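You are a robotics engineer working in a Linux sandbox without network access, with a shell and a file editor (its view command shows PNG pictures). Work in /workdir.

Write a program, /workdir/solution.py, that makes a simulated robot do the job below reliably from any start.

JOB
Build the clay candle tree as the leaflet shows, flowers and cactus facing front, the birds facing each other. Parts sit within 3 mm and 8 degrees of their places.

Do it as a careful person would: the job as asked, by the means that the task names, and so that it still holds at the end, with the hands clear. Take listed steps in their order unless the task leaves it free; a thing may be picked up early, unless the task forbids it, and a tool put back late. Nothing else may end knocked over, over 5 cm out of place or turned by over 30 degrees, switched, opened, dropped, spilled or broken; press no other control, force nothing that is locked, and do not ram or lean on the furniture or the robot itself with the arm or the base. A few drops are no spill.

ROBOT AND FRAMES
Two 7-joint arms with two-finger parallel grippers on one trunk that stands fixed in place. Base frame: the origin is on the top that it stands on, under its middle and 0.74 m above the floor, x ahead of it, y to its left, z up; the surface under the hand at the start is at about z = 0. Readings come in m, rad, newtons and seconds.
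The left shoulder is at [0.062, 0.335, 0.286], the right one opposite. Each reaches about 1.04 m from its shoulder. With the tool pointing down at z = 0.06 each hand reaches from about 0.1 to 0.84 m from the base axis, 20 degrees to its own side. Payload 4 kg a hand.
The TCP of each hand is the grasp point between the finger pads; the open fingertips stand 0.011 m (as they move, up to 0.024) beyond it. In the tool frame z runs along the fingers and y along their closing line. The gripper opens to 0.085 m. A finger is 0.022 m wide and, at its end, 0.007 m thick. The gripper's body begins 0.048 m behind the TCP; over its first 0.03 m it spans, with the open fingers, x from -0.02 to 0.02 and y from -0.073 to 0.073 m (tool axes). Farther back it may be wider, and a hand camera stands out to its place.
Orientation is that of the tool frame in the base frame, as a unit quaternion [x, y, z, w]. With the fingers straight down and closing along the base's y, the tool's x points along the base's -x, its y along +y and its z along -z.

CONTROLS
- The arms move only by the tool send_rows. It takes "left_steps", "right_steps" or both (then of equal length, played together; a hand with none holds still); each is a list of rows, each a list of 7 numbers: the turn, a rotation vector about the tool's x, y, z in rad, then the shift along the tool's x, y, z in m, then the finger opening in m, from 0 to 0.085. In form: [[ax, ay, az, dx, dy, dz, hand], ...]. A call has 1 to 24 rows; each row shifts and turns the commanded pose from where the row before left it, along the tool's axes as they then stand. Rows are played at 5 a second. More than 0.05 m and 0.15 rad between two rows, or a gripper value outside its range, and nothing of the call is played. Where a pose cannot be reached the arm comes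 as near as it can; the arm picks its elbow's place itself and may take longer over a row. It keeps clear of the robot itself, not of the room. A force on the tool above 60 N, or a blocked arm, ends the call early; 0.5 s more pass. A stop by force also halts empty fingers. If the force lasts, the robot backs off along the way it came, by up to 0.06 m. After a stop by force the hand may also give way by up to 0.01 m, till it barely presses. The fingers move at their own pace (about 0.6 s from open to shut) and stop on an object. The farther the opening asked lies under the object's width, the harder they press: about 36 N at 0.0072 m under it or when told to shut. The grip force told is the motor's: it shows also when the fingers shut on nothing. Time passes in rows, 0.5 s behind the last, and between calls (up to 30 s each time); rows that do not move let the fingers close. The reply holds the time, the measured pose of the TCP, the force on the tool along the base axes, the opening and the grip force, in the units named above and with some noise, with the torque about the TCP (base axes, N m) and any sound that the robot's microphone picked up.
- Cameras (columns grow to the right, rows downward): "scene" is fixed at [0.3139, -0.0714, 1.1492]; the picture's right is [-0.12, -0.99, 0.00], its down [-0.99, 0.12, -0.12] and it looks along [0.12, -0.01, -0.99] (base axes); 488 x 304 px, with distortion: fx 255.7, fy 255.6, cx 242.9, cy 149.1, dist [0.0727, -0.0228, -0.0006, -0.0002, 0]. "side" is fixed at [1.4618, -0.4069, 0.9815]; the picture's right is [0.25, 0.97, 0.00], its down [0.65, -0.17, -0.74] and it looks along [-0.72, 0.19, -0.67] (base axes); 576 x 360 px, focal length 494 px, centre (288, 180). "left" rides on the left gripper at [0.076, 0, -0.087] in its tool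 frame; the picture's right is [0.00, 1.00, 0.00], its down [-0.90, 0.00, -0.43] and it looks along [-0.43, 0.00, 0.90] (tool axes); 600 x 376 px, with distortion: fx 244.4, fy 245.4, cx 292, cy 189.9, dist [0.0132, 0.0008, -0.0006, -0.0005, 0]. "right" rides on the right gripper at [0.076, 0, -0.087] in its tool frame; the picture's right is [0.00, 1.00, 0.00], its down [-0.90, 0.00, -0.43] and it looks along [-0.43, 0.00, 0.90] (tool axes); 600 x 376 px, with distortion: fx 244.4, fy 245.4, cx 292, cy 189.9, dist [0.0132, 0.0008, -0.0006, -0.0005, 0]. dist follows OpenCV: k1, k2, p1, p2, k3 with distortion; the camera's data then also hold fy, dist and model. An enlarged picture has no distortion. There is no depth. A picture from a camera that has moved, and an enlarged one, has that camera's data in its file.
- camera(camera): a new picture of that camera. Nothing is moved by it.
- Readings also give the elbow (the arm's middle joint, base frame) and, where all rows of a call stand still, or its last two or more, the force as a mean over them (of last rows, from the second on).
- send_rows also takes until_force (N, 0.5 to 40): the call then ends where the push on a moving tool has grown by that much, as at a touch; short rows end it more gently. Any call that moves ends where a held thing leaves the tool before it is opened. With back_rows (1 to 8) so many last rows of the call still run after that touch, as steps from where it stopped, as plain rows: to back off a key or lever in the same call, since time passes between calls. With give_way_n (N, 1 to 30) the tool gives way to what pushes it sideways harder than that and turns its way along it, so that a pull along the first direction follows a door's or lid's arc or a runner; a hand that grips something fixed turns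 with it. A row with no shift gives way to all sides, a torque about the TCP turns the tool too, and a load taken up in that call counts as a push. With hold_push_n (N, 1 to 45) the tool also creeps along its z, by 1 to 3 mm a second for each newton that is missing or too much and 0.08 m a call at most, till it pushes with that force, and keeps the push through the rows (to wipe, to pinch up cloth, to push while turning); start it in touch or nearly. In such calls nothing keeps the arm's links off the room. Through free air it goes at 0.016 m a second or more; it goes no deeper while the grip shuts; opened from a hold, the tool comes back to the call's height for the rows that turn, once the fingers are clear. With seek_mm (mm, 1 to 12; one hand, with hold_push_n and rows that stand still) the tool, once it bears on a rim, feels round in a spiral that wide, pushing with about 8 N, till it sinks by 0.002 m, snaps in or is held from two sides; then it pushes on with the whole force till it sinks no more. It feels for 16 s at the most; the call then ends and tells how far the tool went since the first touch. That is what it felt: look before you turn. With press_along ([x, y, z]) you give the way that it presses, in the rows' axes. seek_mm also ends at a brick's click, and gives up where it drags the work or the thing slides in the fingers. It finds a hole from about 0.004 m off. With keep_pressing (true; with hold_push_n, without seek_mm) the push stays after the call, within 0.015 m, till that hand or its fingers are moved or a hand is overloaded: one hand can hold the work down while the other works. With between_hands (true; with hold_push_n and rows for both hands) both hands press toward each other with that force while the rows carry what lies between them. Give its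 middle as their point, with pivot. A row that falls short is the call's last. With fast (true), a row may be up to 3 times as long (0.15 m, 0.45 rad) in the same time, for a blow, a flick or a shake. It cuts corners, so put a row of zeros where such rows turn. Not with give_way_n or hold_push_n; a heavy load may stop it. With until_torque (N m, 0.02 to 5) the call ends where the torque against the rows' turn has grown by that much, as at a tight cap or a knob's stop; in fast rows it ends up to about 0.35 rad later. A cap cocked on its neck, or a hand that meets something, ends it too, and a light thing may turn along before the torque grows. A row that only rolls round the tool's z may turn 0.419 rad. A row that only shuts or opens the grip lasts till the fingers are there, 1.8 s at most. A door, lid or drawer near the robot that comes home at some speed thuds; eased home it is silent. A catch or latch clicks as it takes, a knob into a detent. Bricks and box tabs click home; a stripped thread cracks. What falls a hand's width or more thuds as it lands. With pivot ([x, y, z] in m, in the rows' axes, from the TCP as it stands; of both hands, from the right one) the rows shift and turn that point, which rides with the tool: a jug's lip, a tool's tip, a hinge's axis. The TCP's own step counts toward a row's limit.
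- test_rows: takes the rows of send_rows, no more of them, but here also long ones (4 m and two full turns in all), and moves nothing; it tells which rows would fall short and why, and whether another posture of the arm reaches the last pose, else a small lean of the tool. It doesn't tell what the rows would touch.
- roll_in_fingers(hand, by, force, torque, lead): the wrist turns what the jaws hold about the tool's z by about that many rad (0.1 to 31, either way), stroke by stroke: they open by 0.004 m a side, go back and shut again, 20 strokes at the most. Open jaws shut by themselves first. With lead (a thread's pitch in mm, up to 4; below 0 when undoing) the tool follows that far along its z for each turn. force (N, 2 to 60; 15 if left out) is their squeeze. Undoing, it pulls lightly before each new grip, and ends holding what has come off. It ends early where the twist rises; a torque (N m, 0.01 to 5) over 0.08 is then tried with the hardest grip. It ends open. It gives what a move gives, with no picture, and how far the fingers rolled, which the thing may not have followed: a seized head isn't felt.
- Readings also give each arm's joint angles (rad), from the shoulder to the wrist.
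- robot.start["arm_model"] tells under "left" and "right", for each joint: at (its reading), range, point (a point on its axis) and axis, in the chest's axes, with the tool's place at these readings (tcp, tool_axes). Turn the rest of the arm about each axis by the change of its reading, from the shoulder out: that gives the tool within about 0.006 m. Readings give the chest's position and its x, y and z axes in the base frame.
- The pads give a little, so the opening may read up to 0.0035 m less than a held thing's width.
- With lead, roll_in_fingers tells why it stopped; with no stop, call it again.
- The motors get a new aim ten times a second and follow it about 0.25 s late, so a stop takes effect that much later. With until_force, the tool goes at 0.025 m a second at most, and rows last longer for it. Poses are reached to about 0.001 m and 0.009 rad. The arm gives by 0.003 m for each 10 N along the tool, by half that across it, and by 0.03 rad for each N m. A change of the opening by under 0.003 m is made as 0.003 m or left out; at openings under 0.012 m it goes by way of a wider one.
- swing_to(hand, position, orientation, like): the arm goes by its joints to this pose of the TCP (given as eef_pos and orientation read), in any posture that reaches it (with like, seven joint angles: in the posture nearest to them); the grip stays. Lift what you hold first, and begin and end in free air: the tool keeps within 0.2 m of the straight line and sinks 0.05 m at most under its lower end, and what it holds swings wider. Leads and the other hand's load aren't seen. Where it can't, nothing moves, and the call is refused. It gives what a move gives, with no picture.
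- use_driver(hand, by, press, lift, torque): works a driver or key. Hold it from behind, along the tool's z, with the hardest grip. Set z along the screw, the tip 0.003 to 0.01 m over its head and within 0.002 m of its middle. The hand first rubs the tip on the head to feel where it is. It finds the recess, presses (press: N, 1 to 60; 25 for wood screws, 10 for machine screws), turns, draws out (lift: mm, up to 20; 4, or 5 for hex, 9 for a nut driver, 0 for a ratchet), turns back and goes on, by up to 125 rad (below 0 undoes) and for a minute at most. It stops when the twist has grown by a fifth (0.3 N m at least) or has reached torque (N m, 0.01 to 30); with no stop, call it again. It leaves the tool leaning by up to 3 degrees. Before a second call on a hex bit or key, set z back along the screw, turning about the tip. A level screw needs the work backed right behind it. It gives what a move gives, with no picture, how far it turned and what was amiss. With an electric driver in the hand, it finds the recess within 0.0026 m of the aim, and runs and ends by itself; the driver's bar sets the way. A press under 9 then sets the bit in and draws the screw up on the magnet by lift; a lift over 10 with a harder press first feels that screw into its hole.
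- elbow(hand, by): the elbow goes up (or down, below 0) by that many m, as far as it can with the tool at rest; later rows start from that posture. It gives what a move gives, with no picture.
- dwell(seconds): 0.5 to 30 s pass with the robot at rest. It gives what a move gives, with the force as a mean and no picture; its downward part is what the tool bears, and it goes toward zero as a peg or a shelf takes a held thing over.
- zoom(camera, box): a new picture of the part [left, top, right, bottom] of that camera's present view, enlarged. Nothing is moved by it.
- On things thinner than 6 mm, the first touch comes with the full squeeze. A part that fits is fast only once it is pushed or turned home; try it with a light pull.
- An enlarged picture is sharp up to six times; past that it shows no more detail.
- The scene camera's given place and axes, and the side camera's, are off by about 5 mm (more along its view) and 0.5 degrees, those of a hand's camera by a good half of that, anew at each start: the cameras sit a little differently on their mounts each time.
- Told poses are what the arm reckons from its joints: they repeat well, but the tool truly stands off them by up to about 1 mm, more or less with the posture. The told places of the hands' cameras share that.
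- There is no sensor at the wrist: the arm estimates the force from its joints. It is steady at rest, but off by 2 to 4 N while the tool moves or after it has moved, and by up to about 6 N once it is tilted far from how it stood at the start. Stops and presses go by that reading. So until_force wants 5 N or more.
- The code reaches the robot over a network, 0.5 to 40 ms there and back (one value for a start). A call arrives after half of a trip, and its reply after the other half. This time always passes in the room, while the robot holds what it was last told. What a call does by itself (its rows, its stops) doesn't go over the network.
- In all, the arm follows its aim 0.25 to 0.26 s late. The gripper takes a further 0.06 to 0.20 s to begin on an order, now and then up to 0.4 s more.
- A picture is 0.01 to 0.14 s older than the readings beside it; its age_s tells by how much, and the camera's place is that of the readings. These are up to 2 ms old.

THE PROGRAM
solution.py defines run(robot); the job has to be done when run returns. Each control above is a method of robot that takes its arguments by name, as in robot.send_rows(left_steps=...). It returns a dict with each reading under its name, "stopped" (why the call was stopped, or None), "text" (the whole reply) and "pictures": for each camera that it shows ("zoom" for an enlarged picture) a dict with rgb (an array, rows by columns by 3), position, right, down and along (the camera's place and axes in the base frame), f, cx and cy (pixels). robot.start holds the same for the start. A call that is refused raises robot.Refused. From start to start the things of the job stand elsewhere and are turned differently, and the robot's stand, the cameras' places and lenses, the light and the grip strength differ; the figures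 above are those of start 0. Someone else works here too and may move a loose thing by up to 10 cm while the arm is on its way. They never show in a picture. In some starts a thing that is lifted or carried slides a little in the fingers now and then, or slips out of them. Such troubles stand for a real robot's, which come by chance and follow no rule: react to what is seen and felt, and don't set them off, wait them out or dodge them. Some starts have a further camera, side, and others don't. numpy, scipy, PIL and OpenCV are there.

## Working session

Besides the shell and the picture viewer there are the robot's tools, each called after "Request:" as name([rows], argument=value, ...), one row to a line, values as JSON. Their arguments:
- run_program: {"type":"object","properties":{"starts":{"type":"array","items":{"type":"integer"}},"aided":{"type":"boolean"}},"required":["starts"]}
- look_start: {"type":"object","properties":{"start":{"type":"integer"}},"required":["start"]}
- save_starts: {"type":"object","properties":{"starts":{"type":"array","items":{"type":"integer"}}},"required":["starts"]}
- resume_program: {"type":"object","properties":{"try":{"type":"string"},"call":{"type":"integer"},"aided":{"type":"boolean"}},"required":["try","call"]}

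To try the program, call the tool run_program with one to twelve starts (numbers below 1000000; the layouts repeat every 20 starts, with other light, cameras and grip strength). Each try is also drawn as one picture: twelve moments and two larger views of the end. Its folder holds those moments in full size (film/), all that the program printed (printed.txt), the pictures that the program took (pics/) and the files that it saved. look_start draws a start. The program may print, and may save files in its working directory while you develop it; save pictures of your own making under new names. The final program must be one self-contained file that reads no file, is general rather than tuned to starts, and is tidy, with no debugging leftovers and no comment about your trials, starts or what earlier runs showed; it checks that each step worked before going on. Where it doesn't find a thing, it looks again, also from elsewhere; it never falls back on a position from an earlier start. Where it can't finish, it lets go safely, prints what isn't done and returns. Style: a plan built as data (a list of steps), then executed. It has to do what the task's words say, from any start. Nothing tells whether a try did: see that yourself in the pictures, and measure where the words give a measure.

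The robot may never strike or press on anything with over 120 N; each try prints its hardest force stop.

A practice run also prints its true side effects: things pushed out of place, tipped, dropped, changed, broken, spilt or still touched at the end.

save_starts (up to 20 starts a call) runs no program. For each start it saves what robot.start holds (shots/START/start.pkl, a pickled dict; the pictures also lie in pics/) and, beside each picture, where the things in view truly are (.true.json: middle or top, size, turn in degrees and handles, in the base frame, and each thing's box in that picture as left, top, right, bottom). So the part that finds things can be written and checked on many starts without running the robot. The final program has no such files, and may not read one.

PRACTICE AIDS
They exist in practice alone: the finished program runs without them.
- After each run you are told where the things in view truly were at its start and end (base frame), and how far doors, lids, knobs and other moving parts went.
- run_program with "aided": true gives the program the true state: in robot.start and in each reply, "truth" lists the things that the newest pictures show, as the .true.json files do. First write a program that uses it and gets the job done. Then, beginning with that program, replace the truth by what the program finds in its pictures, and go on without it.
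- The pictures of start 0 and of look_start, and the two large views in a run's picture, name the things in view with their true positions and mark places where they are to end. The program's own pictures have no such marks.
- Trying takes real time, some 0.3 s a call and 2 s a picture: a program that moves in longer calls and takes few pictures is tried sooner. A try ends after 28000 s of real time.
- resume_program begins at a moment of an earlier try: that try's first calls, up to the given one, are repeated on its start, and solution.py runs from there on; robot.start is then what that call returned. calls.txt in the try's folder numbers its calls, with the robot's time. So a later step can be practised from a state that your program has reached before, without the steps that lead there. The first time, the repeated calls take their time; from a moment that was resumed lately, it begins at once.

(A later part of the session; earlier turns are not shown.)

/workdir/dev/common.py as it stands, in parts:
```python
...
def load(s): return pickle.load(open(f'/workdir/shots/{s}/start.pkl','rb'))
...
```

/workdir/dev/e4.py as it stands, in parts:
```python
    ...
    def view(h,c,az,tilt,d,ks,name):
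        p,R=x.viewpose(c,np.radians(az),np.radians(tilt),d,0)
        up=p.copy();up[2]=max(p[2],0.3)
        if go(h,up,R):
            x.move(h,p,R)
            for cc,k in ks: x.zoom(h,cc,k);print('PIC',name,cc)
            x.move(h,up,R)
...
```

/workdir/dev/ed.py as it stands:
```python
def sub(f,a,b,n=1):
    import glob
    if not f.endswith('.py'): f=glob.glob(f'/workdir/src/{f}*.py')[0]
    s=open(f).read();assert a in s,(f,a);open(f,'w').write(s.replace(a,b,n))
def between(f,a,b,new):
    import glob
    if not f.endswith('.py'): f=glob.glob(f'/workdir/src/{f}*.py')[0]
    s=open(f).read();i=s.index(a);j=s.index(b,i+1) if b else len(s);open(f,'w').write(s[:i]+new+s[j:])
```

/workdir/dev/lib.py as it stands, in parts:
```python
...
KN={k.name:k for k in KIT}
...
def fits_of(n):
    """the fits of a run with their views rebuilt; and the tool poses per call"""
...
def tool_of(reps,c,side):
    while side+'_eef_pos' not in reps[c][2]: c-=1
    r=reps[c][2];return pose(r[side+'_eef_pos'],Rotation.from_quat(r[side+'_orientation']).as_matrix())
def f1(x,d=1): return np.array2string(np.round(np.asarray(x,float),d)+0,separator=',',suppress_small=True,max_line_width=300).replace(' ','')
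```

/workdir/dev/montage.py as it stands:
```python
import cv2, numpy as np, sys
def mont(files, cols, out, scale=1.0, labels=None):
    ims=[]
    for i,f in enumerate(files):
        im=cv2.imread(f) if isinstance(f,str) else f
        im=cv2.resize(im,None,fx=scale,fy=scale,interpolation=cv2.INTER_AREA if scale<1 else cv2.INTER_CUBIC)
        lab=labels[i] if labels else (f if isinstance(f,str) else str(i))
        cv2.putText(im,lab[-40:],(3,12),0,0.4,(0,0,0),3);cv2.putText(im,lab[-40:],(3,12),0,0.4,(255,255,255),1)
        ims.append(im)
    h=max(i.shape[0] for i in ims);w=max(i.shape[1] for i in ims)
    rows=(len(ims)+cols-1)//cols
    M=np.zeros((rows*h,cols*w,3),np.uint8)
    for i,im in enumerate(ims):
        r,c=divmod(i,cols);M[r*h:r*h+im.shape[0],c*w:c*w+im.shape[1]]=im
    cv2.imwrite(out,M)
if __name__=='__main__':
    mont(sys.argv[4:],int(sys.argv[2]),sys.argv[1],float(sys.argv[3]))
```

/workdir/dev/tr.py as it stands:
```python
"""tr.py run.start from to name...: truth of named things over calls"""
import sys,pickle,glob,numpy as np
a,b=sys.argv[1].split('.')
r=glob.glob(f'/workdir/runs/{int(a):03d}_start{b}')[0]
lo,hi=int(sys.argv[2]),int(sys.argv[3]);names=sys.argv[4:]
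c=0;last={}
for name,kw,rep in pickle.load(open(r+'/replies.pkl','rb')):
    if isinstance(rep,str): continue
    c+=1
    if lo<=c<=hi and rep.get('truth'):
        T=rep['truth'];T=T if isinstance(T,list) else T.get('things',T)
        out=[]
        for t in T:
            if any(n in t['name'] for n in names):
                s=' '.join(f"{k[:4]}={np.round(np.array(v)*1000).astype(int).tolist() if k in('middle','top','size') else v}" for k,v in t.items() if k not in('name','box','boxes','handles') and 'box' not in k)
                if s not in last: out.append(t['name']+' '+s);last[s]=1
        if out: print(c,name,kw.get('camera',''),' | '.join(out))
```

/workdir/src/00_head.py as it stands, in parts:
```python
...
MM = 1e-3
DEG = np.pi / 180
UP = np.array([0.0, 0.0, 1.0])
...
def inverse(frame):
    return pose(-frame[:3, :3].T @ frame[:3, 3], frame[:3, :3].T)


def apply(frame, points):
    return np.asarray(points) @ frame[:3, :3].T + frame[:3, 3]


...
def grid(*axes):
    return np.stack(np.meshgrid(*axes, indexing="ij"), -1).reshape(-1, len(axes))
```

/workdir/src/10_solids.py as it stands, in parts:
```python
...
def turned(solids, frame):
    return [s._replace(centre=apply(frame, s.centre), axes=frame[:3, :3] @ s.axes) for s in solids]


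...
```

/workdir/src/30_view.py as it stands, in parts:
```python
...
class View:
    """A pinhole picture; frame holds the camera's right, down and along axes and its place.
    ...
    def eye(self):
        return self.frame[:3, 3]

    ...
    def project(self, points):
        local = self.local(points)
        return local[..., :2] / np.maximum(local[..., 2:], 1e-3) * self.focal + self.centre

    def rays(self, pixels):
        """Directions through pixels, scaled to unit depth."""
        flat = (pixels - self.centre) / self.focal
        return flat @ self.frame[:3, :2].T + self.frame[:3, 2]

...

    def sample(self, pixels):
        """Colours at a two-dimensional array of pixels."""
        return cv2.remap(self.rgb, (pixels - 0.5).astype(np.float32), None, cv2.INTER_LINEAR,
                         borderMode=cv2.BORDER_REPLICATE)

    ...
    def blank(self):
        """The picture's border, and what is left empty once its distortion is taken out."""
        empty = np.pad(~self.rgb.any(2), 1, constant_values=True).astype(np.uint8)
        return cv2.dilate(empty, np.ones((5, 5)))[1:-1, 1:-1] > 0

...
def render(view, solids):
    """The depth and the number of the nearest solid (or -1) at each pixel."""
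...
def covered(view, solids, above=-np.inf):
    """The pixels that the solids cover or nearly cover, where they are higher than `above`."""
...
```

View /tmp/m.png

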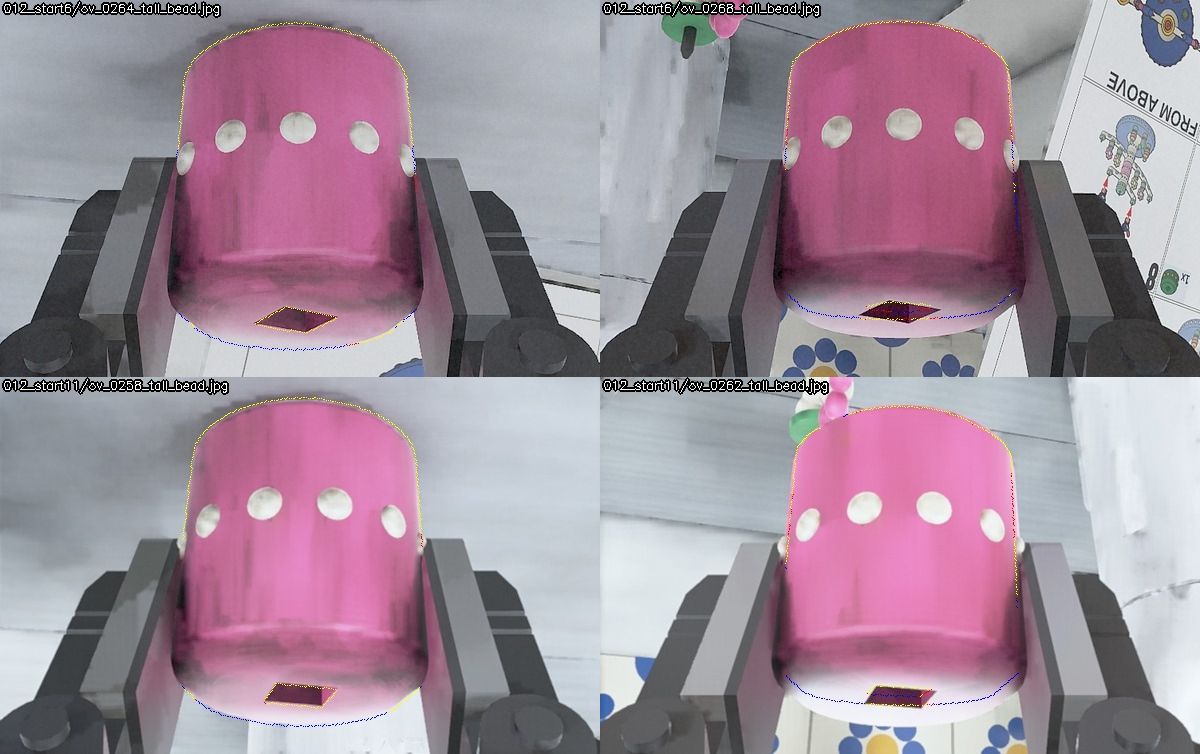

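```bash
cd /workdir/dev; cat > slides.py <<'E'
import sys,glob,pickle,numpy as np
from scipy.spatial.transform import Rotation as Ro
tot=0
for n in sys.argv[1:]:
  for r in sorted(glob.glob(f'/workdir/runs/{int(n):03d}_start*')):
    c=0;held={};prevw={}
    for name,kw,rep in pickle.load(open(r+'/replies.pkl','rb')):
        if isinstance(rep,str): continue
        c+=1
        if 'left_eef_pos' not in rep or not rep.get('truth'): continue
        for s in('left','right'):
            R=Ro.from_quat(rep[s+'_orientation']).as_matrix();p=np.array(rep[s+'_eef_pos'])
            if rep[s+'_gripper_force']>20 and rep[s+'_grip_width']>.008:
                t=min(rep['truth'],key=lambda t:np.linalg.norm(t['centre']-p));loc=R.T@(t['centre']-p)*1000
                if np.linalg.norm(loc)>35 or 'foot' in t['name']: continue
                lean=np.degrees(np.arccos(-R[2,2]))
                if s not in held or held[s][0]!=t['name']: held[s]=(t['name'],loc,t['tilt'],R[2].copy());tot+=1
                d=loc-held[s][1];dR=np.degrees(np.arccos(np.clip(R[2]@held[s][3],-1,1)))
                if np.linalg.norm(d)>2.2 or (dR<1 and abs(t['tilt']-held[s][2])>2):
                    print(r[-11:],c,name,t['name'],'slid',d.round(1),'tilt',held[s][2],t['tilt'],'z %.0f'%(p[2]*1000),'toolturn %.0f'%dR);held[s]=(t['name'],loc,t['tilt'],R[2].copy())
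            else: held.pop(s,None)
print(tot,'holds')
E
python3 slides.py 11 12 | cut -c1-140
```

```text
/011_start9 92 send_rows clay pineapple slid [ 1.  -0.3 -0.2] tilt 0 4 z 70 toolturn 0
/012_start0 280 send_rows short bough slid [ 0.3 -0.2  2.9] tilt 0 0 z 96 toolturn 0
012_start11 286 send_rows tall bead slid [ 2.7 -0.4  2.2] tilt 0 8 z 251 toolturn 9
/012_start6 147 swing_to long bough slid [-2.8  0.5  3.1] tilt 0 3 z 259 toolturn 3
139 holds/workdir/dev/slides.py:16: RuntimeWarning: invalid value encountered in arccos
  lean=np.degrees(np.arccos(-R[2,2]))
```

```bash
cd /workdir/dev; cat >> ../src/40_measure.py <<'E'


def grain_of(view, blur):
    """The direction of the edges in a picture, as doubled angles; of length 1 where they are plain."""
    tone = cv2.GaussianBlur(np.sqrt(view.rgb / view.grey).astype(np.float32), (0, 0), blur)
    down, right = np.gradient(tone * blur, axis=(0, 1))
    xx, yy, xy = ((a * b).sum(2) for a, b in ((right, right), (down, down), (right, down)))
    return np.dstack([xx - yy, 2 * xy]) / (xx + yy + 0.015 ** 2)[..., None]


def slide_between(before, now, solids, centre, free):
    """How a part has moved before a hand's camera: the twist about `centre` that carries its
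    edges in one view onto those in the other, and how alike they then are.

    The solids stand as in `before`, and `free` is searched two rows at a time.
    """
    now = View(before.frame, now.focal, now.centre, now.size, now.rgb, now.grey)
    depth, which = render(before, solids + before.robot)
    own = (which >= 0) & (which < len(solids))
    scale = before.focal / np.median(depth[own]) * MM
    rim = np.ones((int(scale) + 3,) * 2)
    depth = cv2.erode(np.where(own, depth, 9), rim)
    usable = (depth < 9) & ~covered(before, before.robot, nearer=depth + 0.03) & ~before.blank()
    state = np.zeros(len(free))
    for blur, reach in ((0.5, 3), (0.25, 0.8), (0.15, 0.25)):
        old, new = (grain_of(view, max(blur * scale, 1)) for view in (before, now))
        rows, columns = np.nonzero(usable & (np.linalg.norm(old, axis=2) > 0.6))
        rows, columns = (numbers[::len(rows) // 1500 + 1] for numbers in (rows, columns))
        if len(rows) < 20:
            return state @ free, 0
        points = before.eye + before.rays(np.c_[columns, rows] + 0.5) * depth[rows, columns, None]
        for pair in range(0, len(free), 2):
            states = state + grid(*[np.linspace(-reach, reach, 25 if pair == 0 else 11)] * 2) @ np.eye(len(free))[pair:pair + 2]
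            twists = (states @ free)[:, None]
            found = now.sample(now.project(points + twists[..., :3] + np.cross(twists[..., 3:], points - centre)), new)
            likeness = (found * old[rows, columns]).sum((1, 2)) / (old[rows, columns] ** 2).sum()
            best = (likeness - 0.02 * np.abs(states).sum(1)).argmax()
            state = states[best]
    return state @ free, likeness[best]
E
python3 - <<'E'
from ed import *
sub('30','''    def sample(self, pixels):
        """Colours at a two-dimensional array of pixels."""
        return cv2.remap(self.rgb, (pixels - 0.5).astype(np.float32), None, cv2.INTER_LINEAR,
                         borderMode=cv2.BORDER_REPLICATE)''','''    def sample(self, pixels, image=None):
        """Colours, or the values of another image, at a two-dimensional array of pixels."""
        return cv2.remap(self.rgb if image is None else image, (pixels - 0.5).astype(np.float32), None,
                         cv2.INTER_LINEAR, borderMode=cv2.BORDER_REPLICATE)''')
sub('40','''    usable = (depth < 9) & ~covered(before, before.robot, nearer=depth + 0.03) & ~before.blank()
''','''    usable = (depth < 9) & ~before.blank() & (cv2.dilate(np.uint8(which >= len(solids)), rim) == 0)
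''')
E
cat > t13.py <<'E'
from lib import *
for n in sys.argv[1:]:
    F,R=fits_of(n);ref=None;done=set();out=[]
    for f in F:
        side=R[f['c']][1].get('camera')
        if side not in('left','right') or f['name'] not in KN: continue
        k=KN[f['name']];tool=tool_of(R,f['c'],side)
        if f['reaches']==(3,1.5,0.8): ref=(f['views']()[0],f['pose'],tool,k);cnt=0
        elif f['reaches']==(6,3,1.5,1) and ref is not None and f['c'] not in done and cnt<2 and k is ref[3]:
            done.add(f['c']);cnt+=1;v0,p,t0,_=ref;t=time.time()
            across=t0[:3,1];o=np.zeros(3);ahead=np.cross(across,UP)
            free=np.array([np.r_[UP*4*MM,o],np.r_[o,across*4*DEG],np.r_[o,p[:3,2]*4*DEG*bool(k.symmetry)],np.r_[across*.4*MM,o],np.r_[ahead*.4*MM,o],np.r_[o,ahead*.7*DEG]])
            centre=apply(p,UP*apply(inverse(p),t0[:3,3])[2])
            tw,lk=slide_between(v0,f['views']()[0],turned(k.solids,p),centre,free)
            st=np.linalg.lstsq(free.T,tw,rcond=None)[0]*(4,4,4,.4,.4,.7)
            out.append((f['c'],f['name'],st,lk,time.time()-t))
    a=np.array([o[2] for o in out]);print(n,len(out),'median abs',f1(np.median(np.abs(a),0),2),'like',f1(np.percentile([o[3] for o in out],[0,10,50]),2),'t %.2f'%np.mean([o[4] for o in out]))
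    for c,nm,st,lk,t in out:
        if (np.abs(st)>(.7,1.5,2,.5,.5,1)).any() or lk<.4: print('   ',c,nm,f1(st),'%.2f'%lk)
E
export OMP_NUM_THREADS=1 OPENBLAS_NUM_THREADS=1; (python3 t13.py 12.0 12.11 12.4 > /tmp/a.txt 2>&1 & python3 t13.py 12.6 12.13 12.7 12.3 >/tmp/b.txt 2>&1; wait; cat /tmp/a.txt /tmp/b.txt)
```

```text
12.0 34 median abs [0.,0.08,0.,0.01,0.,0.] like [0.41,0.51,0.66] t 0.91
    191 yellow flower [0.,-0.4,13.,0.2,0.4,0.] 0.41
    194 yellow flower [-0.4,1.1,12.8,0.2,0.2,0.] 0.42
    283 short bough [-2.2,-0.1,2.2,0.1,0.1,0.] 0.65
    286 short bough [-1.9,-0.1,2.2,0.1,0.1,0.] 0.66
12.11 18 median abs [0.,0.09,0.,0.03,0.,0.] like [0.48,0.48,0.57] t 0.95
    160 yellow flower [0.1,0.5,-3.6,-0.1,0.,0.] 0.53
    163 yellow flower [0.,0.6,-4.3,-0.1,0.,0.] 0.48
    231 pink flower [-0.2,-1.,-2.6,-0.1,0.,0.] 0.52
    234 pink flower [-0.2,-0.9,-3.2,-0.1,0.,0.] 0.52
12.4 38 median abs [0.,0.08,0.,0.,0.,0.] like [0.55,0.57,0.65] t 1.16
    410 candle [-0.8,0.,0.,0.,0.,0.] 0.64
    449 candle [-1.5,-0.6,0.,0.,0.,0.] 0.56
    452 candle [-1.5,-0.5,0.,0.,0.,0.] 0.55
12.6 18 median abs [0.,0.13,0.02,0.,0.,0.] like [0.46,0.47,0.52] t 0.91
    149 long bough [-3.7,-1.3,-0.9,0.,0.,0.] 0.55
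    152 long bough [-3.8,-1.1,-1.1,0.,0.,0.] 0.56
    268 tall bead [-1.3,1.7,-0.4,0.,0.,0.] 0.49
    271 tall bead [-1.3,1.9,-0.4,0.,0.,0.] 0.47
12.13 34 median abs [0.,0.08,0.,0.02,0.,0.] like [0.42,0.53,0.61] t 0.95
    437 candle [-0.1,-1.5,0.,0.,0.,0.] 0.57
12.7 36 median abs [0.04,0.17,0.,0.02,0.,0.] like [0.49,0.56,0.64] t 1.08
    324 bird [0.1,0.5,6.6,0.1,0.,0.] 0.58
    327 bird [0.1,0.3,6.6,0.1,0.1,0.1] 0.59
    409 cup [-4.4,3.8,0.,0.,-0.1,0.] 0.51
    412 cup [-4.7,3.3,0.,0.,-0.2,0.] 0.49
12.3 38 median abs [0.,0.02,0.,0.02,0.,0.] like [0.41,0.5,0.64] t 1.35
```

```bash
cd /workdir; tail -45 src/40_measure.py | head -12; awk '$1>=180 && $1<=195' runs/012_start0/log.txt | grep -E "fit yellow|grip|in hand" | cut -c1-150; python3 dev/tr.py 12.0 180 195 yellow | grep -v "0.122\]" | cut -c1-130;  awk '$1>=150 && $1<=163' runs/012_start11/log.txt | grep -E "fit yellow|grip|in hand" | cut -c1-150; awk '$1>=404 && $1<=412' runs/012_start7/log.txt | grep -E "in hand" | cut -c1-150
```

```text
def keyed_turn(views, kind, frame):
    """Turns a part whose outline is round till its dark keys lie on dark spots of the views."""
    frames = [frame @ yawed(turn) for turn in np.arange(-np.pi, np.pi, 2 * DEG) / kind.symmetry]
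    keys = np.array([apply(candidate, kind.keys) for candidate in frames])
    return frames[sum(view.sample(view.project(keys)).sum((1, 2)) for view in views).argmin()]


def grain_of(view, blur):
    """The direction of the edges in a picture, as doubled angles; of length 1 where they are plain."""
    tone = cv2.GaussianBlur(np.sqrt(view.rgb / view.grey).astype(np.float32), (0, 0), blur)
    down, right = np.gradient(tone * blur, axis=(0, 1))
 181  293.3   grip r 0.033 -> 0.0329 drift [0.,0.,0.][0.,0.,0.]
 183  293.3   fit yellow flower 1 agree 0.92 moved [0.3,0.1,-0.1][-0.,0.,5.5] sd [0.14,0.14,0.58] at [636.4,-335.8,-0.1] yaw 140.5 lean 0.1
 186  299.4   grip r 0 -> 0.0201 drift [-0.1,-0.,-0.3][0.,0.,0.]
 187  299.4   fit yellow flower 1 agree 0.81 moved [-0.3,0.4,0.][-0.,-0.,0.2] sd [0.05,0.05,0.] at [636.4,-336.2,-0.1] yaw 140.7 lean 0.1
 191  304.1   fit yellow flower 1 agree 0.88 moved [0.,0.2,-0.][0.1,-0.,14.3] sd [0.02,0.11,0.] at [511.5,-243.8,166.2] yaw -176.2 lean 0.3
 191  304.1   fit yellow flower 1 agree 0.89 moved [-0.4,0.2,0.2][0.1,0.4,14.2] sd [0.27,0.12,0.46] at [512.,-243.8,166.4] yaw -176.3 lean 0.6
 191  304.1   in hand [-3.3,-0.4,28.3] change [0.,0.2,-0.][0.1,-0.,14.3] true [0.5,-0.1,0.5] yaw 0.2 tilt 1 foot [0.2,0.,1.2] yaw 0.4 tilt 0
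 194  306.4   fit yellow flower 1 agree 0.91 moved [-0.,-0.,0.][-0.1,0.,0.1] sd [0.06,0.13,0.] at [511.,-243.,113.6] yaw 170.2 lean 0.4
 194  306.4   fit yellow flower 1 agree 0.90 moved [-0.4,0.2,-0.][0.2,0.2,-0.] sd [0.37,0.19,0.48] at [511.3,-243.3,113.6] yaw 170.0 lean 0.5
 194  306.4   in hand [-3.3,-0.4,28.3] change [-0.,-0.,0.][-0.1,0.,0.1] true [1.2,0.1,1.1] yaw -0.2 tilt 1 foot [0.7,-0.2,1.3] yaw 0.1 tilt 0
188 send_rows  yellow clay flower cent=[0.637, -0.336, 0.093] size=[34, 20, 49] yaw=141.0 tilt=0 foot=[0.068, 0.118]
189 swing_to  yellow clay flower cent=[0.61, -0.308, 0.161] size=[34, 20, 49] yaw=148.0 tilt=0 foot=[0.136, 0.186]
190 swing_to  yellow clay flower cent=[0.512, -0.244, 0.191] size=[34, 20, 49] yaw=-176.0 tilt=1 foot=[0.167, 0.216]
192 zoom right yellow clay flower cent=[0.512, -0.244, 0.191] size=[34, 20, 49] yaw=-176.0 tilt=0 foot=[0.166, 0.216]
193 send_rows  yellow clay flower cent=[0.512, -0.243, 0.139] size=[34, 20, 49] yaw=170.0 tilt=1 foot=[0.114, 0.164]
195 zoom right yellow clay flower cent=[0.512, -0.243, 0.139] size=[34, 20, 49] yaw=170.0 tilt=1 foot=[0.115, 0.164]
 150  220.7   grip r 0.033 -> 0.0325 drift [-0.1,-0.1,0.1][0.,0.,0.]
 152  220.7   fit yellow flower 1 agree 0.97 moved [-0.1,0.7,-0.5][0.1,-0.,7.3] sd [0.22,0.23,0.5] at [200.,-23.5,-0.5] yaw 142.3 lean 0.1
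 155  226.8   grip r 0 -> 0.0199 drift [0.,0.1,-0.2][0.,0.,0.]
 156  226.8   fit yellow flower 1 agree 0.81 moved [1.2,-0.,-0.][-0.,-0.,-0.9] sd [0.09,0.07,0.] at [199.,-22.7,-0.5] yaw 141.4 lean 0.1
 160  234.5   fit yellow flower 1 agree 0.91 moved [0.,-0.2,0.][-0.2,-0.,-4.4] sd [0.,0.09,0.] at [289.7,-146.,166.2] yaw -4.3 lean 0.5
 160  234.5   fit yellow flower 1 agree 0.93 moved [-2.1,-0.2,-1.5][-0.2,-0.2,-4.3] sd [0.37,0.09,0.36] at [287.6,-146.,164.7] yaw -4.2 lean 0.6
 160  234.5   in hand [3.7,-0.2,27.8] change [0.,-0.2,0.][-0.2,-0.,-4.4] true [-2.7,-0.2,0.5] yaw -0.7 tilt 1 foot [0.7,-0.9,0.4] yaw -0.1 tilt 0
 163  236.6   fit yellow flower 1 agree 0.90 moved [0.,-0.,-0.][-0.2,-0.,-2.8] sd [0.01,0.1,0.] at [288.9,-145.6,111.7] yaw -2.2 lean 1.0
 163  236.6   fit yellow flower 1 agree 0.90 moved [-1.6,-0.1,-1.4][-0.1,-0.7,-2.8] sd [0.39,0.09,0.36] at [287.3,-145.7,110.3] yaw -2.1 lean 1.0
 163  236.6   in hand [3.7,-0.1,27.8] change [0.,-0.,-0.][-0.2,-0.,-2.8] true [-2.1,-0.9,1.] yaw 0.2 tilt 1 foot [0.5,-0.2,2.4] yaw -0.0 tilt 0
 409  610.7   in hand [3.7,0.,50.7] change [0.8,-3.3,-1.9][-1.,-0.1,0.] true - foot [0.6,0.1,0.6] yaw -0.0 tilt 0
 412  612.7   in hand [3.7,0.,50.7] change [0.,0.,-0.][0.,-0.1,-0.] true - foot [0.,0.7,0.8] yaw 0.4 tilt 0
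```

```bash
cd /workdir; ls; wc -l src/*.py dev/*.py; cat build.sh; cat src/00_head.py src/10_solids.py src/20_kit.py
```

```text
build.sh
dev
pics
runs
shots
solution.py
src
start0
    93 src/00_head.py
    77 src/10_solids.py
   212 src/20_kit.py
   224 src/30_view.py
   174 src/40_measure.py
    97 src/50_arm.py
   211 src/60_world.py
   211 src/70_paths.py
   166 src/80_body.py
   269 src/90_builder.py
    19 dev/acc.py
    94 dev/bundle.py
    35 dev/common.py
    18 dev/e1.py
    46 dev/e2.py
    61 dev/e3.py
    42 dev/e4.py
    12 dev/e5.py
     8 dev/ed.py
   161 dev/hooks.py
    25 dev/ikfit.py
    70 dev/lib.py
    17 dev/montage.py
    77 dev/shapes_fit.py
    77 dev/shapes_t.py
    22 dev/slides.py
    24 dev/sum.py
    10 dev/t1.py
    20 dev/t10.py
    18 dev/t11.py
    17 dev/t12.py
    19 dev/t13.py
    18 dev/t2.py
    30 dev/t3.py
    31 dev/t4.py
    24 dev/t5.py
    13 dev/t6.py
     8 dev/t7.py
    17 dev/t8.py
    14 dev/t9.py
    21 dev/top.py
    17 dev/tr.py
    86 dev/x_base.py
  2905 total
#!/bin/bash
# build.sh [final] [extra python appended]
cd /workdir
cat src/*.py > solution.py
if [ "$1" != final ]; then cat dev/hooks.py >> solution.py; [ -n "$1" ] && printf '\n%s\n' "$1" >> solution.py; fi
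python3 -c "exec(open('solution.py').read())" && wc -l solution.py
"""Builds the clay candle tree of the leaflet with two arms, guided by the hand cameras.

The parts are modelled as unions of simple solids. They are found by colour, measured by
fitting their outlines to enlarged pictures, and moved along paths that are checked against
everything known to stand on the table. Lengths are in metres, unless they say mm.
"""
import functools
import itertools
from collections import Counter, namedtuple

import cv2
import numpy as np
from scipy.sparse.csgraph import dijkstra
from scipy.spatial import cKDTree
from scipy.spatial.transform import Rotation

MM = 1e-3
DEG = np.pi / 180
UP = np.array([0.0, 0.0, 1.0])


# ---------------------------------------------------------------- poses (4 x 4 matrices)

def pose(position=(0, 0, 0), turn=(0, 0, 0)):
    """A pose from a position and a rotation vector or matrix."""
    result = np.eye(4)
    turn = np.asarray(turn, float)
    result[:3, :3] = turn if turn.ndim == 2 else cv2.Rodrigues(turn)[0]
    result[:3, 3] = position
    return result


def yawed(angle):
    return pose(turn=(0, 0, angle))


def inverse(frame):
    return pose(-frame[:3, :3].T @ frame[:3, 3], frame[:3, :3].T)


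def apply(frame, points):
    return np.asarray(points) @ frame[:3, :3].T + frame[:3, 3]


def shifted(frame, shift):
    return pose(shift) @ frame


def raised(frame, height):
    return shifted(frame, UP * height)


def turn_vector(matrix):
    return Rotation.from_matrix(matrix[..., :3, :3]).as_rotvec()


def gap_between(one, other):
    """Distance and angle between two poses."""
    change = inverse(one) @ other
    return np.linalg.norm(change[:3, 3]), np.linalg.norm(turn_vector(change))


def blend(one, other, share):
    turn = turn_vector(inverse(one) @ other) * share
    return shifted(one @ pose(turn=turn), (other[:3, 3] - one[:3, 3]) * share)


def yaw_of(frame):
    return np.arctan2(frame[1, 0], frame[0, 0])


def lean_of(frame):
    return np.arccos(np.clip(frame[2, 2], -1, 1))


def unit(vectors):
    return vectors / (np.linalg.norm(vectors, axis=-1, keepdims=True) + 1e-12)


def frame_about(axis):
    """A rotation matrix whose third column is the given direction."""
    axis = unit(np.asarray(axis, float))
    side = unit(np.cross([0, 1, 0] if abs(axis[1]) < 0.9 else [1, 0, 0], axis))
    return np.stack([side, np.cross(axis, side), axis], 1)


def wrap(angle, period=2 * np.pi):
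    return (angle + period / 2) % period - period / 2


def grid(*axes):
    return np.stack(np.meshgrid(*axes, indexing="ij"), -1).reshape(-1, len(axes))


# ---------------------------------------------------------------- solids (given in mm)

BLUE, GREEN, YELLOW, ORANGE, RED, PINK, WHITE, BLACK, SHADE, LIGHT, UNKNOWN = range(11)
Solid = namedtuple("Solid", "form colour centre axes taper")
CUBE = grid([-1, 1], [-1, 1], [-1, 1])


def ball(colour, centre, radii, slope=0):
    """An ellipsoid whose x axis rises by slope degrees."""
    axes = pose(turn=(0, -slope * DEG, 0))[:3, :3] * radii
    return [Solid("ball", colour, np.array(centre) * MM, axes * MM, 0)]


def box(colour, centre, halves, slope=0):
    return [ball(colour, centre, halves, slope)[0]._replace(form="box")]


def cone(colour, start, end, radius, end_radius):
    half = np.subtract(end, start) / 2
    mean = (radius + end_radius) / 2
    axes = frame_about(half) * (mean, mean, np.linalg.norm(half))
    return [Solid("cone", colour, (start + half) * MM, axes * MM, end_radius / mean - 1)]


def lathe(colour, profile, at=(0, 0, 0)):
    """A turned shape from (height, radius) pairs."""
    return [solid for (z0, r0), (z1, r1) in zip(profile, profile[1:]) if z1 > z0
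            for solid in cone(colour, at + UP * z0, at + UP * z1, r0, r1)]


def turned(solids, frame):
    return [s._replace(centre=apply(frame, s.centre), axes=frame[:3, :3] @ s.axes) for s in solids]


def both_ways(solids):
    """The solids together with their copy turned half round."""
    return solids + turned(solids, yawed(np.pi))


def first_hit(solid, origin, x, y, z):
    """Where rays (x, y, z) from origin, all in the solid's unit frame, enter it; else inf."""
    ox, oy, oz = origin
    if solid.form == "box":
        planes = [((-1 - o) / d, (1 - o) / d) for o, d in zip(origin, (x, y, z))]
        near = np.max([np.minimum(*pair) for pair in planes], 0)
        return np.where(near < np.min([np.maximum(*pair) for pair in planes], 0), near, np.inf)
    if solid.form == "ball":
        a, b = x * x + y * y + z * z, ox * x + oy * y + oz * z
        entry = (-b - np.sqrt(b * b - a * (origin @ origin - 1))) / a
        return np.where(entry > 0, entry, np.inf)
    radius, growth = 1 + solid.taper * oz, solid.taper * z
    a, b = x * x + y * y - growth * growth, ox * x + oy * y - radius * growth
    wall = (-b - np.sqrt(b * b - a * (ox * ox + oy * oy - radius * radius))) / a
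    wall = np.where(np.abs(oz + wall * z) <= 1, wall, np.inf)
    cap = (np.sign(oz) - oz) / z
    on_cap = np.hypot(ox + cap * x, oy + cap * y) <= 1 + solid.taper * np.sign(oz)
    return np.minimum(wall, np.where(on_cap, cap, np.inf))


def surface_points(solids, spacing):
    """Points all over the solids' surfaces, about spacing apart."""
    clouds = []
    for solid in solids:
        reach = np.linalg.norm(solid.axes, axis=0) * (1 + abs(solid.taper))
        points = grid(*[np.linspace(-1, 1, int(3 * r / spacing) + 2) for r in reach])
        points = points[np.abs(points).max(1) > 0.999]
        if solid.form == "ball":
            points = unit(points)
        elif solid.form == "cone":
            flat = points[:, :2]
            size = np.abs(flat).max(1) * (1 + solid.taper * points[:, 2])
            points[:, :2] = unit(flat) * size[:, None]
        clouds.append(points @ solid.axes.T + solid.centre)
    cloud = np.concatenate(clouds)
    return cloud[np.unique(np.round(cloud / spacing), axis=0, return_index=True)[1]]



# ---------------------------------------------------------------- the kit (mm)

PIN_HEIGHT, HUB_HEIGHT, TALL_BEAD_HEIGHT, SHORT_BEAD_HEIGHT = 13, 26, 42, 22
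DISC_TOP, TRUNK_TOP, STACK_TOP, ROD_TOP = 23, 76, 192, 205
CUP_TOP, CUP_FLOOR = 36, 22
FRONT_PIN, SIDE_PIN = (0, -61, DISC_TOP), (43.1, -43.1, DISC_TOP)
INNER_SEAT, MIDDLE_SEAT, OUTER_SEAT, BIRD_SEAT = (56, 0, 21), (102, 0, 27), (152, 0, 44), (74, 0, 36)


def left(place):
    return (-place[0], *place[1:])


def pin(at):
    return lathe(BLACK, [(0, 2.5), (9.6, 2.5), (PIN_HEIGHT, 1.2)], at)


def collar(colour):
    return lathe(colour, [(0, 9), (0.6, 9.85), (13, 9.85), (17.2, 9.2)])


def hub(colour, height):
    body = lathe(colour, [(0, 15), (3.2, 18.8), (height - 3.2, 18.8), (height, 15)])
    return body + box(SHADE, (0, 0, height / 2), (4.35, 4.35, height / 2 + 0.02))


def hole_corners(height):
    return [corner for half in (3.2, 3.7, 4.1) for corner in grid([-half, half], [-half, half], [height])]


def foot():
    return (lathe(BLUE, [(0, 78.5), (3, 82.7), (12.6, 84.1), (DISC_TOP, 79.6)])
            + lathe(WHITE, [(DISC_TOP, 34), (36.5, 23), (60, 18), (TRUNK_TOP, 21)])
            + box(BLACK, (0, 0, 131), (4, 4, 56.5)) + box(BLACK, (0, 0, 189.5), (3.1, 3.1, 2.3))
            + pin((0, 0, STACK_TOP)) + pin(FRONT_PIN) + pin(SIDE_PIN) + pin(left(SIDE_PIN)))


def bough(*seats):
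    branch, joint = [], (12, 0, 10)
    for x, _, top in seats:
        knee = (x, 0, top - 13)
        branch += cone(WHITE, joint, knee, 8.5, 8.5) + ball(WHITE, knee, 8.5)
        branch += lathe(GREEN, [(-5, 10.8), (-0.5, 10.9), (0, 10.4)], (x, 0, top)) + pin((x, 0, top))
        joint = knee
    return hub(WHITE, HUB_HEIGHT) + both_ways(branch)


def flower(colour):
    petal, head = ball(colour, (11.6, 0, 0), (6.2, 3.9, 4.6)), ball(WHITE, (0, 0, 0), (6.8, 6.1, 6.8))
    for angle in np.arange(22.5, 360, 45):
        head += turned(petal, pose(turn=(0, angle * DEG, 0)))
    return collar(GREEN) + turned(head, pose(UP * 32 * MM))


def cactus():
    branch = ball(GREEN, (11, 0, 48), (10.3, 3.8, 7.3), 60) + ball(PINK, (16.7, 0, 58.3), 3.2)
    return collar(ORANGE) + ball(GREEN, (0, 0, 30), (11.7, 4.8, 15.8)) + both_ways(branch)


def pineapple():
    return (collar(GREEN) + ball(ORANGE, (0, 0, 29.2), (12.4, 12.4, 14.1))
            + lathe(GREEN, [(40, 3.1), (50, 7.8), (53.7, 2.5)]))


def bird():
    wings = [ball(WHITE, (-2, y, 26), (10.4, 2.3, 5.4), -9.5)[0] for y in (-8.6, 8.6)]
    return (collar(ORANGE) + ball(BLUE, (0, 0, 25), (17.6, 9.3, 9.5), 12) + wings
            + ball(BLUE, (13, 0, 37.9), 7.2) + cone(YELLOW, (20, 0, 38), (26.3, 0, 38), 2.5, 0.2)
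            + ball(PINK, (-20, 0, 32), (11.7, 7, 2.8), -41))


def cup():
    return (lathe(YELLOW, [(0, 9), (0.6, 9.85), (14, 9.85), (20, 20.9), (23, 21)])
            + lathe(YELLOW, [(21, 13.5), (CUP_TOP, 14.4)])
            + lathe(SHADE, [(CUP_TOP - 1, 10.2), (CUP_TOP + 0.02, 10.7)]))


def candle():
    return (lathe(RED, [(0, 7.2), (3, 8.75), (56, 8.85), (59.8, 4.2)])
            + lathe(WHITE, [(59.8, 0.6), (65, 0.6)]))


# The pads close on `width` and reach down to `low`, along one of `directions` (degrees).
Grip = namedtuple("Grip", "low width directions")
ALL_ROUND, ACROSS = range(0, 360, 15), (90, 270)
NEARLY_ACROSS = (75, 90, 105, 255, 270, 285)
SLANTWISE = (60, 120, 240, 300)


class Kind:
    """A sort of part. It looks the same in `symmetry` turns (0: in all) and is spotted by
    patches of `colour` at `marks`. Where its outline is round, dark `keys` show its turn."""

    def __init__(self, name, solids, symmetry, colour, marks, *grips, keys=()):
        self.name, self.solids, self.symmetry, self.keys = name, solids, symmetry, np.array(keys) * MM
        self.colour, self.marks, self.grips = colour, np.array(marks) * MM, grips
        self.points = surface_points(solids, 2.5 * MM)
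        self.height = self.points[:, 2].max()

    def nearest_alike(self, frame, wanted):
        """Of the poses that cannot be told from `frame`, the one nearest to `wanted`."""
        turn = yaw_of(inverse(frame) @ wanted)
        return frame @ yawed(turn - (wrap(turn, 2 * np.pi / self.symmetry) if self.symmetry else 0))


FOOT = Kind("foot", foot(), 1, BLUE, [(0, 0, 18)],
            keys=[at + UP * z for at in (FRONT_PIN, SIDE_PIN, left(SIDE_PIN)) for z in (2, 6, 10)])
LONG_BOUGH = Kind("long bough", bough(INNER_SEAT, MIDDLE_SEAT, OUTER_SEAT), 2, GREEN,
                  [left(OUTER_SEAT), OUTER_SEAT], Grip(5, 38, NEARLY_ACROSS + SLANTWISE))
SHORT_BOUGH = Kind("short bough", bough(BIRD_SEAT), 2, GREEN, [left(BIRD_SEAT), BIRD_SEAT],
                   Grip(5, 38, NEARLY_ACROSS + SLANTWISE))
TALL_BEAD = Kind("tall bead", hub(PINK, TALL_BEAD_HEIGHT), 4, PINK, [(0, 0, 21)],
                 Grip(18, 38, ALL_ROUND), keys=hole_corners(TALL_BEAD_HEIGHT))
SHORT_BEAD = Kind("short bead", hub(GREEN, SHORT_BEAD_HEIGHT), 4, GREEN, [(0, 0, 11)],
                  Grip(3, 38, ALL_ROUND), keys=hole_corners(SHORT_BEAD_HEIGHT))
YELLOW_FLOWER = Kind("yellow flower", flower(YELLOW), 2, YELLOW, [(0, 0, 34)],
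                     Grip(2.5, 20, NEARLY_ACROSS))
PINK_FLOWER = Kind("pink flower", flower(PINK), 2, PINK, [(0, 0, 34)], Grip(2.5, 20, NEARLY_ACROSS))
CACTUS = Kind("cactus", cactus(), 2, GREEN, [(0, 0, 40)], Grip(2.5, 20, NEARLY_ACROSS))
PINEAPPLE = Kind("pineapple", pineapple(), 0, ORANGE, [(0, 0, 29)], Grip(16, 25, ALL_ROUND))
BIRD = Kind("bird", bird(), 1, BLUE, [(5, 0, 29)], Grip(2.5, 20, ACROSS))
CUP = Kind("cup", cup(), 0, YELLOW, [(0, 0, 24)], Grip(25, 28, ALL_ROUND))
CANDLE = Kind("candle", candle(), 0, RED, [(0, 0, 30)], Grip(28, 18, ALL_ROUND))


# ---------------------------------------------------------------- the plan

# A part of `kind` goes on the earlier part `base`, at `place` (mm) and `turn` (degrees) in that
# part's frame, sliding down by `depth` (mm). The foot's front is its -y.
Step = namedtuple("Step", "name kind base place turn depth")


def on_pin(name, kind, base, place, turn=0):
    return Step(name, kind, base, place, turn, PIN_HEIGHT)


def on_rod(name, kind, height):
    return Step(name, kind, "foot", (0, 0, height), 0, ROD_TOP - height)


def in_cup(name, base):
    return Step(name, CANDLE, base, (0, 0, CUP_FLOOR), 0, CUP_TOP - CUP_FLOOR)


PLAN = [
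    on_pin("cactus", CACTUS, "foot", FRONT_PIN),
    on_pin("left pineapple", PINEAPPLE, "foot", left(SIDE_PIN)),
    on_pin("right pineapple", PINEAPPLE, "foot", SIDE_PIN),
    on_rod("long bough", LONG_BOUGH, TRUNK_TOP),
    on_pin("left yellow flower", YELLOW_FLOWER, "long bough", left(INNER_SEAT)),
    on_pin("right yellow flower", YELLOW_FLOWER, "long bough", INNER_SEAT),
    on_pin("left pink flower", PINK_FLOWER, "long bough", left(MIDDLE_SEAT)),
    on_pin("right pink flower", PINK_FLOWER, "long bough", MIDDLE_SEAT),
    on_rod("tall bead", TALL_BEAD, TRUNK_TOP + HUB_HEIGHT),
    on_rod("short bough", SHORT_BOUGH, TRUNK_TOP + HUB_HEIGHT + TALL_BEAD_HEIGHT),
    on_rod("short bead", SHORT_BEAD, STACK_TOP - SHORT_BEAD_HEIGHT),
    on_pin("left bird", BIRD, "short bough", left(BIRD_SEAT)),
    on_pin("right bird", BIRD, "short bough", BIRD_SEAT, 180),
    on_rod("top cup", CUP, STACK_TOP),
    on_pin("left cup", CUP, "long bough", left(OUTER_SEAT)),
    on_pin("right cup", CUP, "long bough", OUTER_SEAT),
    in_cup("top candle", "top cup"),
    in_cup("left candle", "left cup"),
    in_cup("right candle", "right cup"),
]
KIT = Counter([FOOT] + [step.kind for step in PLAN])


# ---------------------------------------------------------------- the robot and the fixtures (mm)

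def fingertip(opening):
    """How far the fingertips stand beyond the TCP; they swing on links 57.5 mm long."""
    return np.sqrt(57.5 ** 2 - (opening / 2 - 5.7) ** 2) - 33


def pad_corners(opening):
    return grid([-11, 11], [-opening / 2, opening / 2], [fingertip(opening)]) * MM


def hand_solids(opening):
    """The gripper and its camera in the tool frame."""
    inside, tip = opening / 2, fingertip(opening)
    finger = (box(UNKNOWN, (0, inside + 3.75, tip - 18.75), (11, 3.75, 18.75))
              + box(UNKNOWN, (0, inside + 10, tip - 26), (8, 4, 19.5))
              + box(UNKNOWN, (0, inside + 10, tip - 46), (19, 8, 8))
              + box(UNKNOWN, (0, inside + 19, tip - 51), (14, 13, 7)))
    for x in (-13, 0, 13):
        knuckle = (x * 0.5, 59 + opening / 17, -69 - opening / 4.3)
        finger += (cone(UNKNOWN, (x, inside + 7, tip - 46), (x, 13, -78), 6, 6)
                   + cone(UNKNOWN, (x * 0.5, inside + 26, tip - 51), knuckle, 7, 7)
                   + ball(UNKNOWN, knuckle, 7) + cone(UNKNOWN, knuckle, (0, 30, -85), 7, 7))
    return (both_ways(finger) + box(UNKNOWN, (0, 0, -76), (18, 41, 28))
            + lathe(UNKNOWN, [(-250, 42), (-140, 40), (-98, 38)])
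            + box(UNKNOWN, (-42, 0, -103), (14, 20, 21)) + box(UNKNOWN, (81, 0, -99), (19, 16, 18))
            + box(UNKNOWN, (55, 0, -114), (22, 14, 10)) + box(UNKNOWN, (50, 0, -155), (26, 46, 16)))


@functools.cache
def hand_points(opening, spacing):
    return surface_points(hand_solids(opening), spacing * MM)


OPENING_PLAY, LEAST_WIDTH, LOOSE_HEIGHT = 13, 8 * MM, 68 * MM
MAST = (lathe(UNKNOWN, [(0, 54), (35, 54), (70, 45)]) + box(UNKNOWN, (-33, 0, 80), (100, 30, 20))
        + cone(UNKNOWN, (-12, 0, 85), (-165, 0, 720), 27, 27) + ball(UNKNOWN, (-140, 0, 810), 110))
TABLE_SIZE = np.array([1295, 725]) * MM
LEAFLET_SIZE, LEAFLET_SLOPE = np.array([420, 297]), 55 * DEG
LEAFLET_FACE = pose(turn=(LEAFLET_SLOPE, 0, 0))
LEAFLET = (turned(box(UNKNOWN, (0, 148, -3), (218, 158, 10)), LEAFLET_FACE)
           + box(UNKNOWN, (0, 180, 90), (200, 45, 90)))
```

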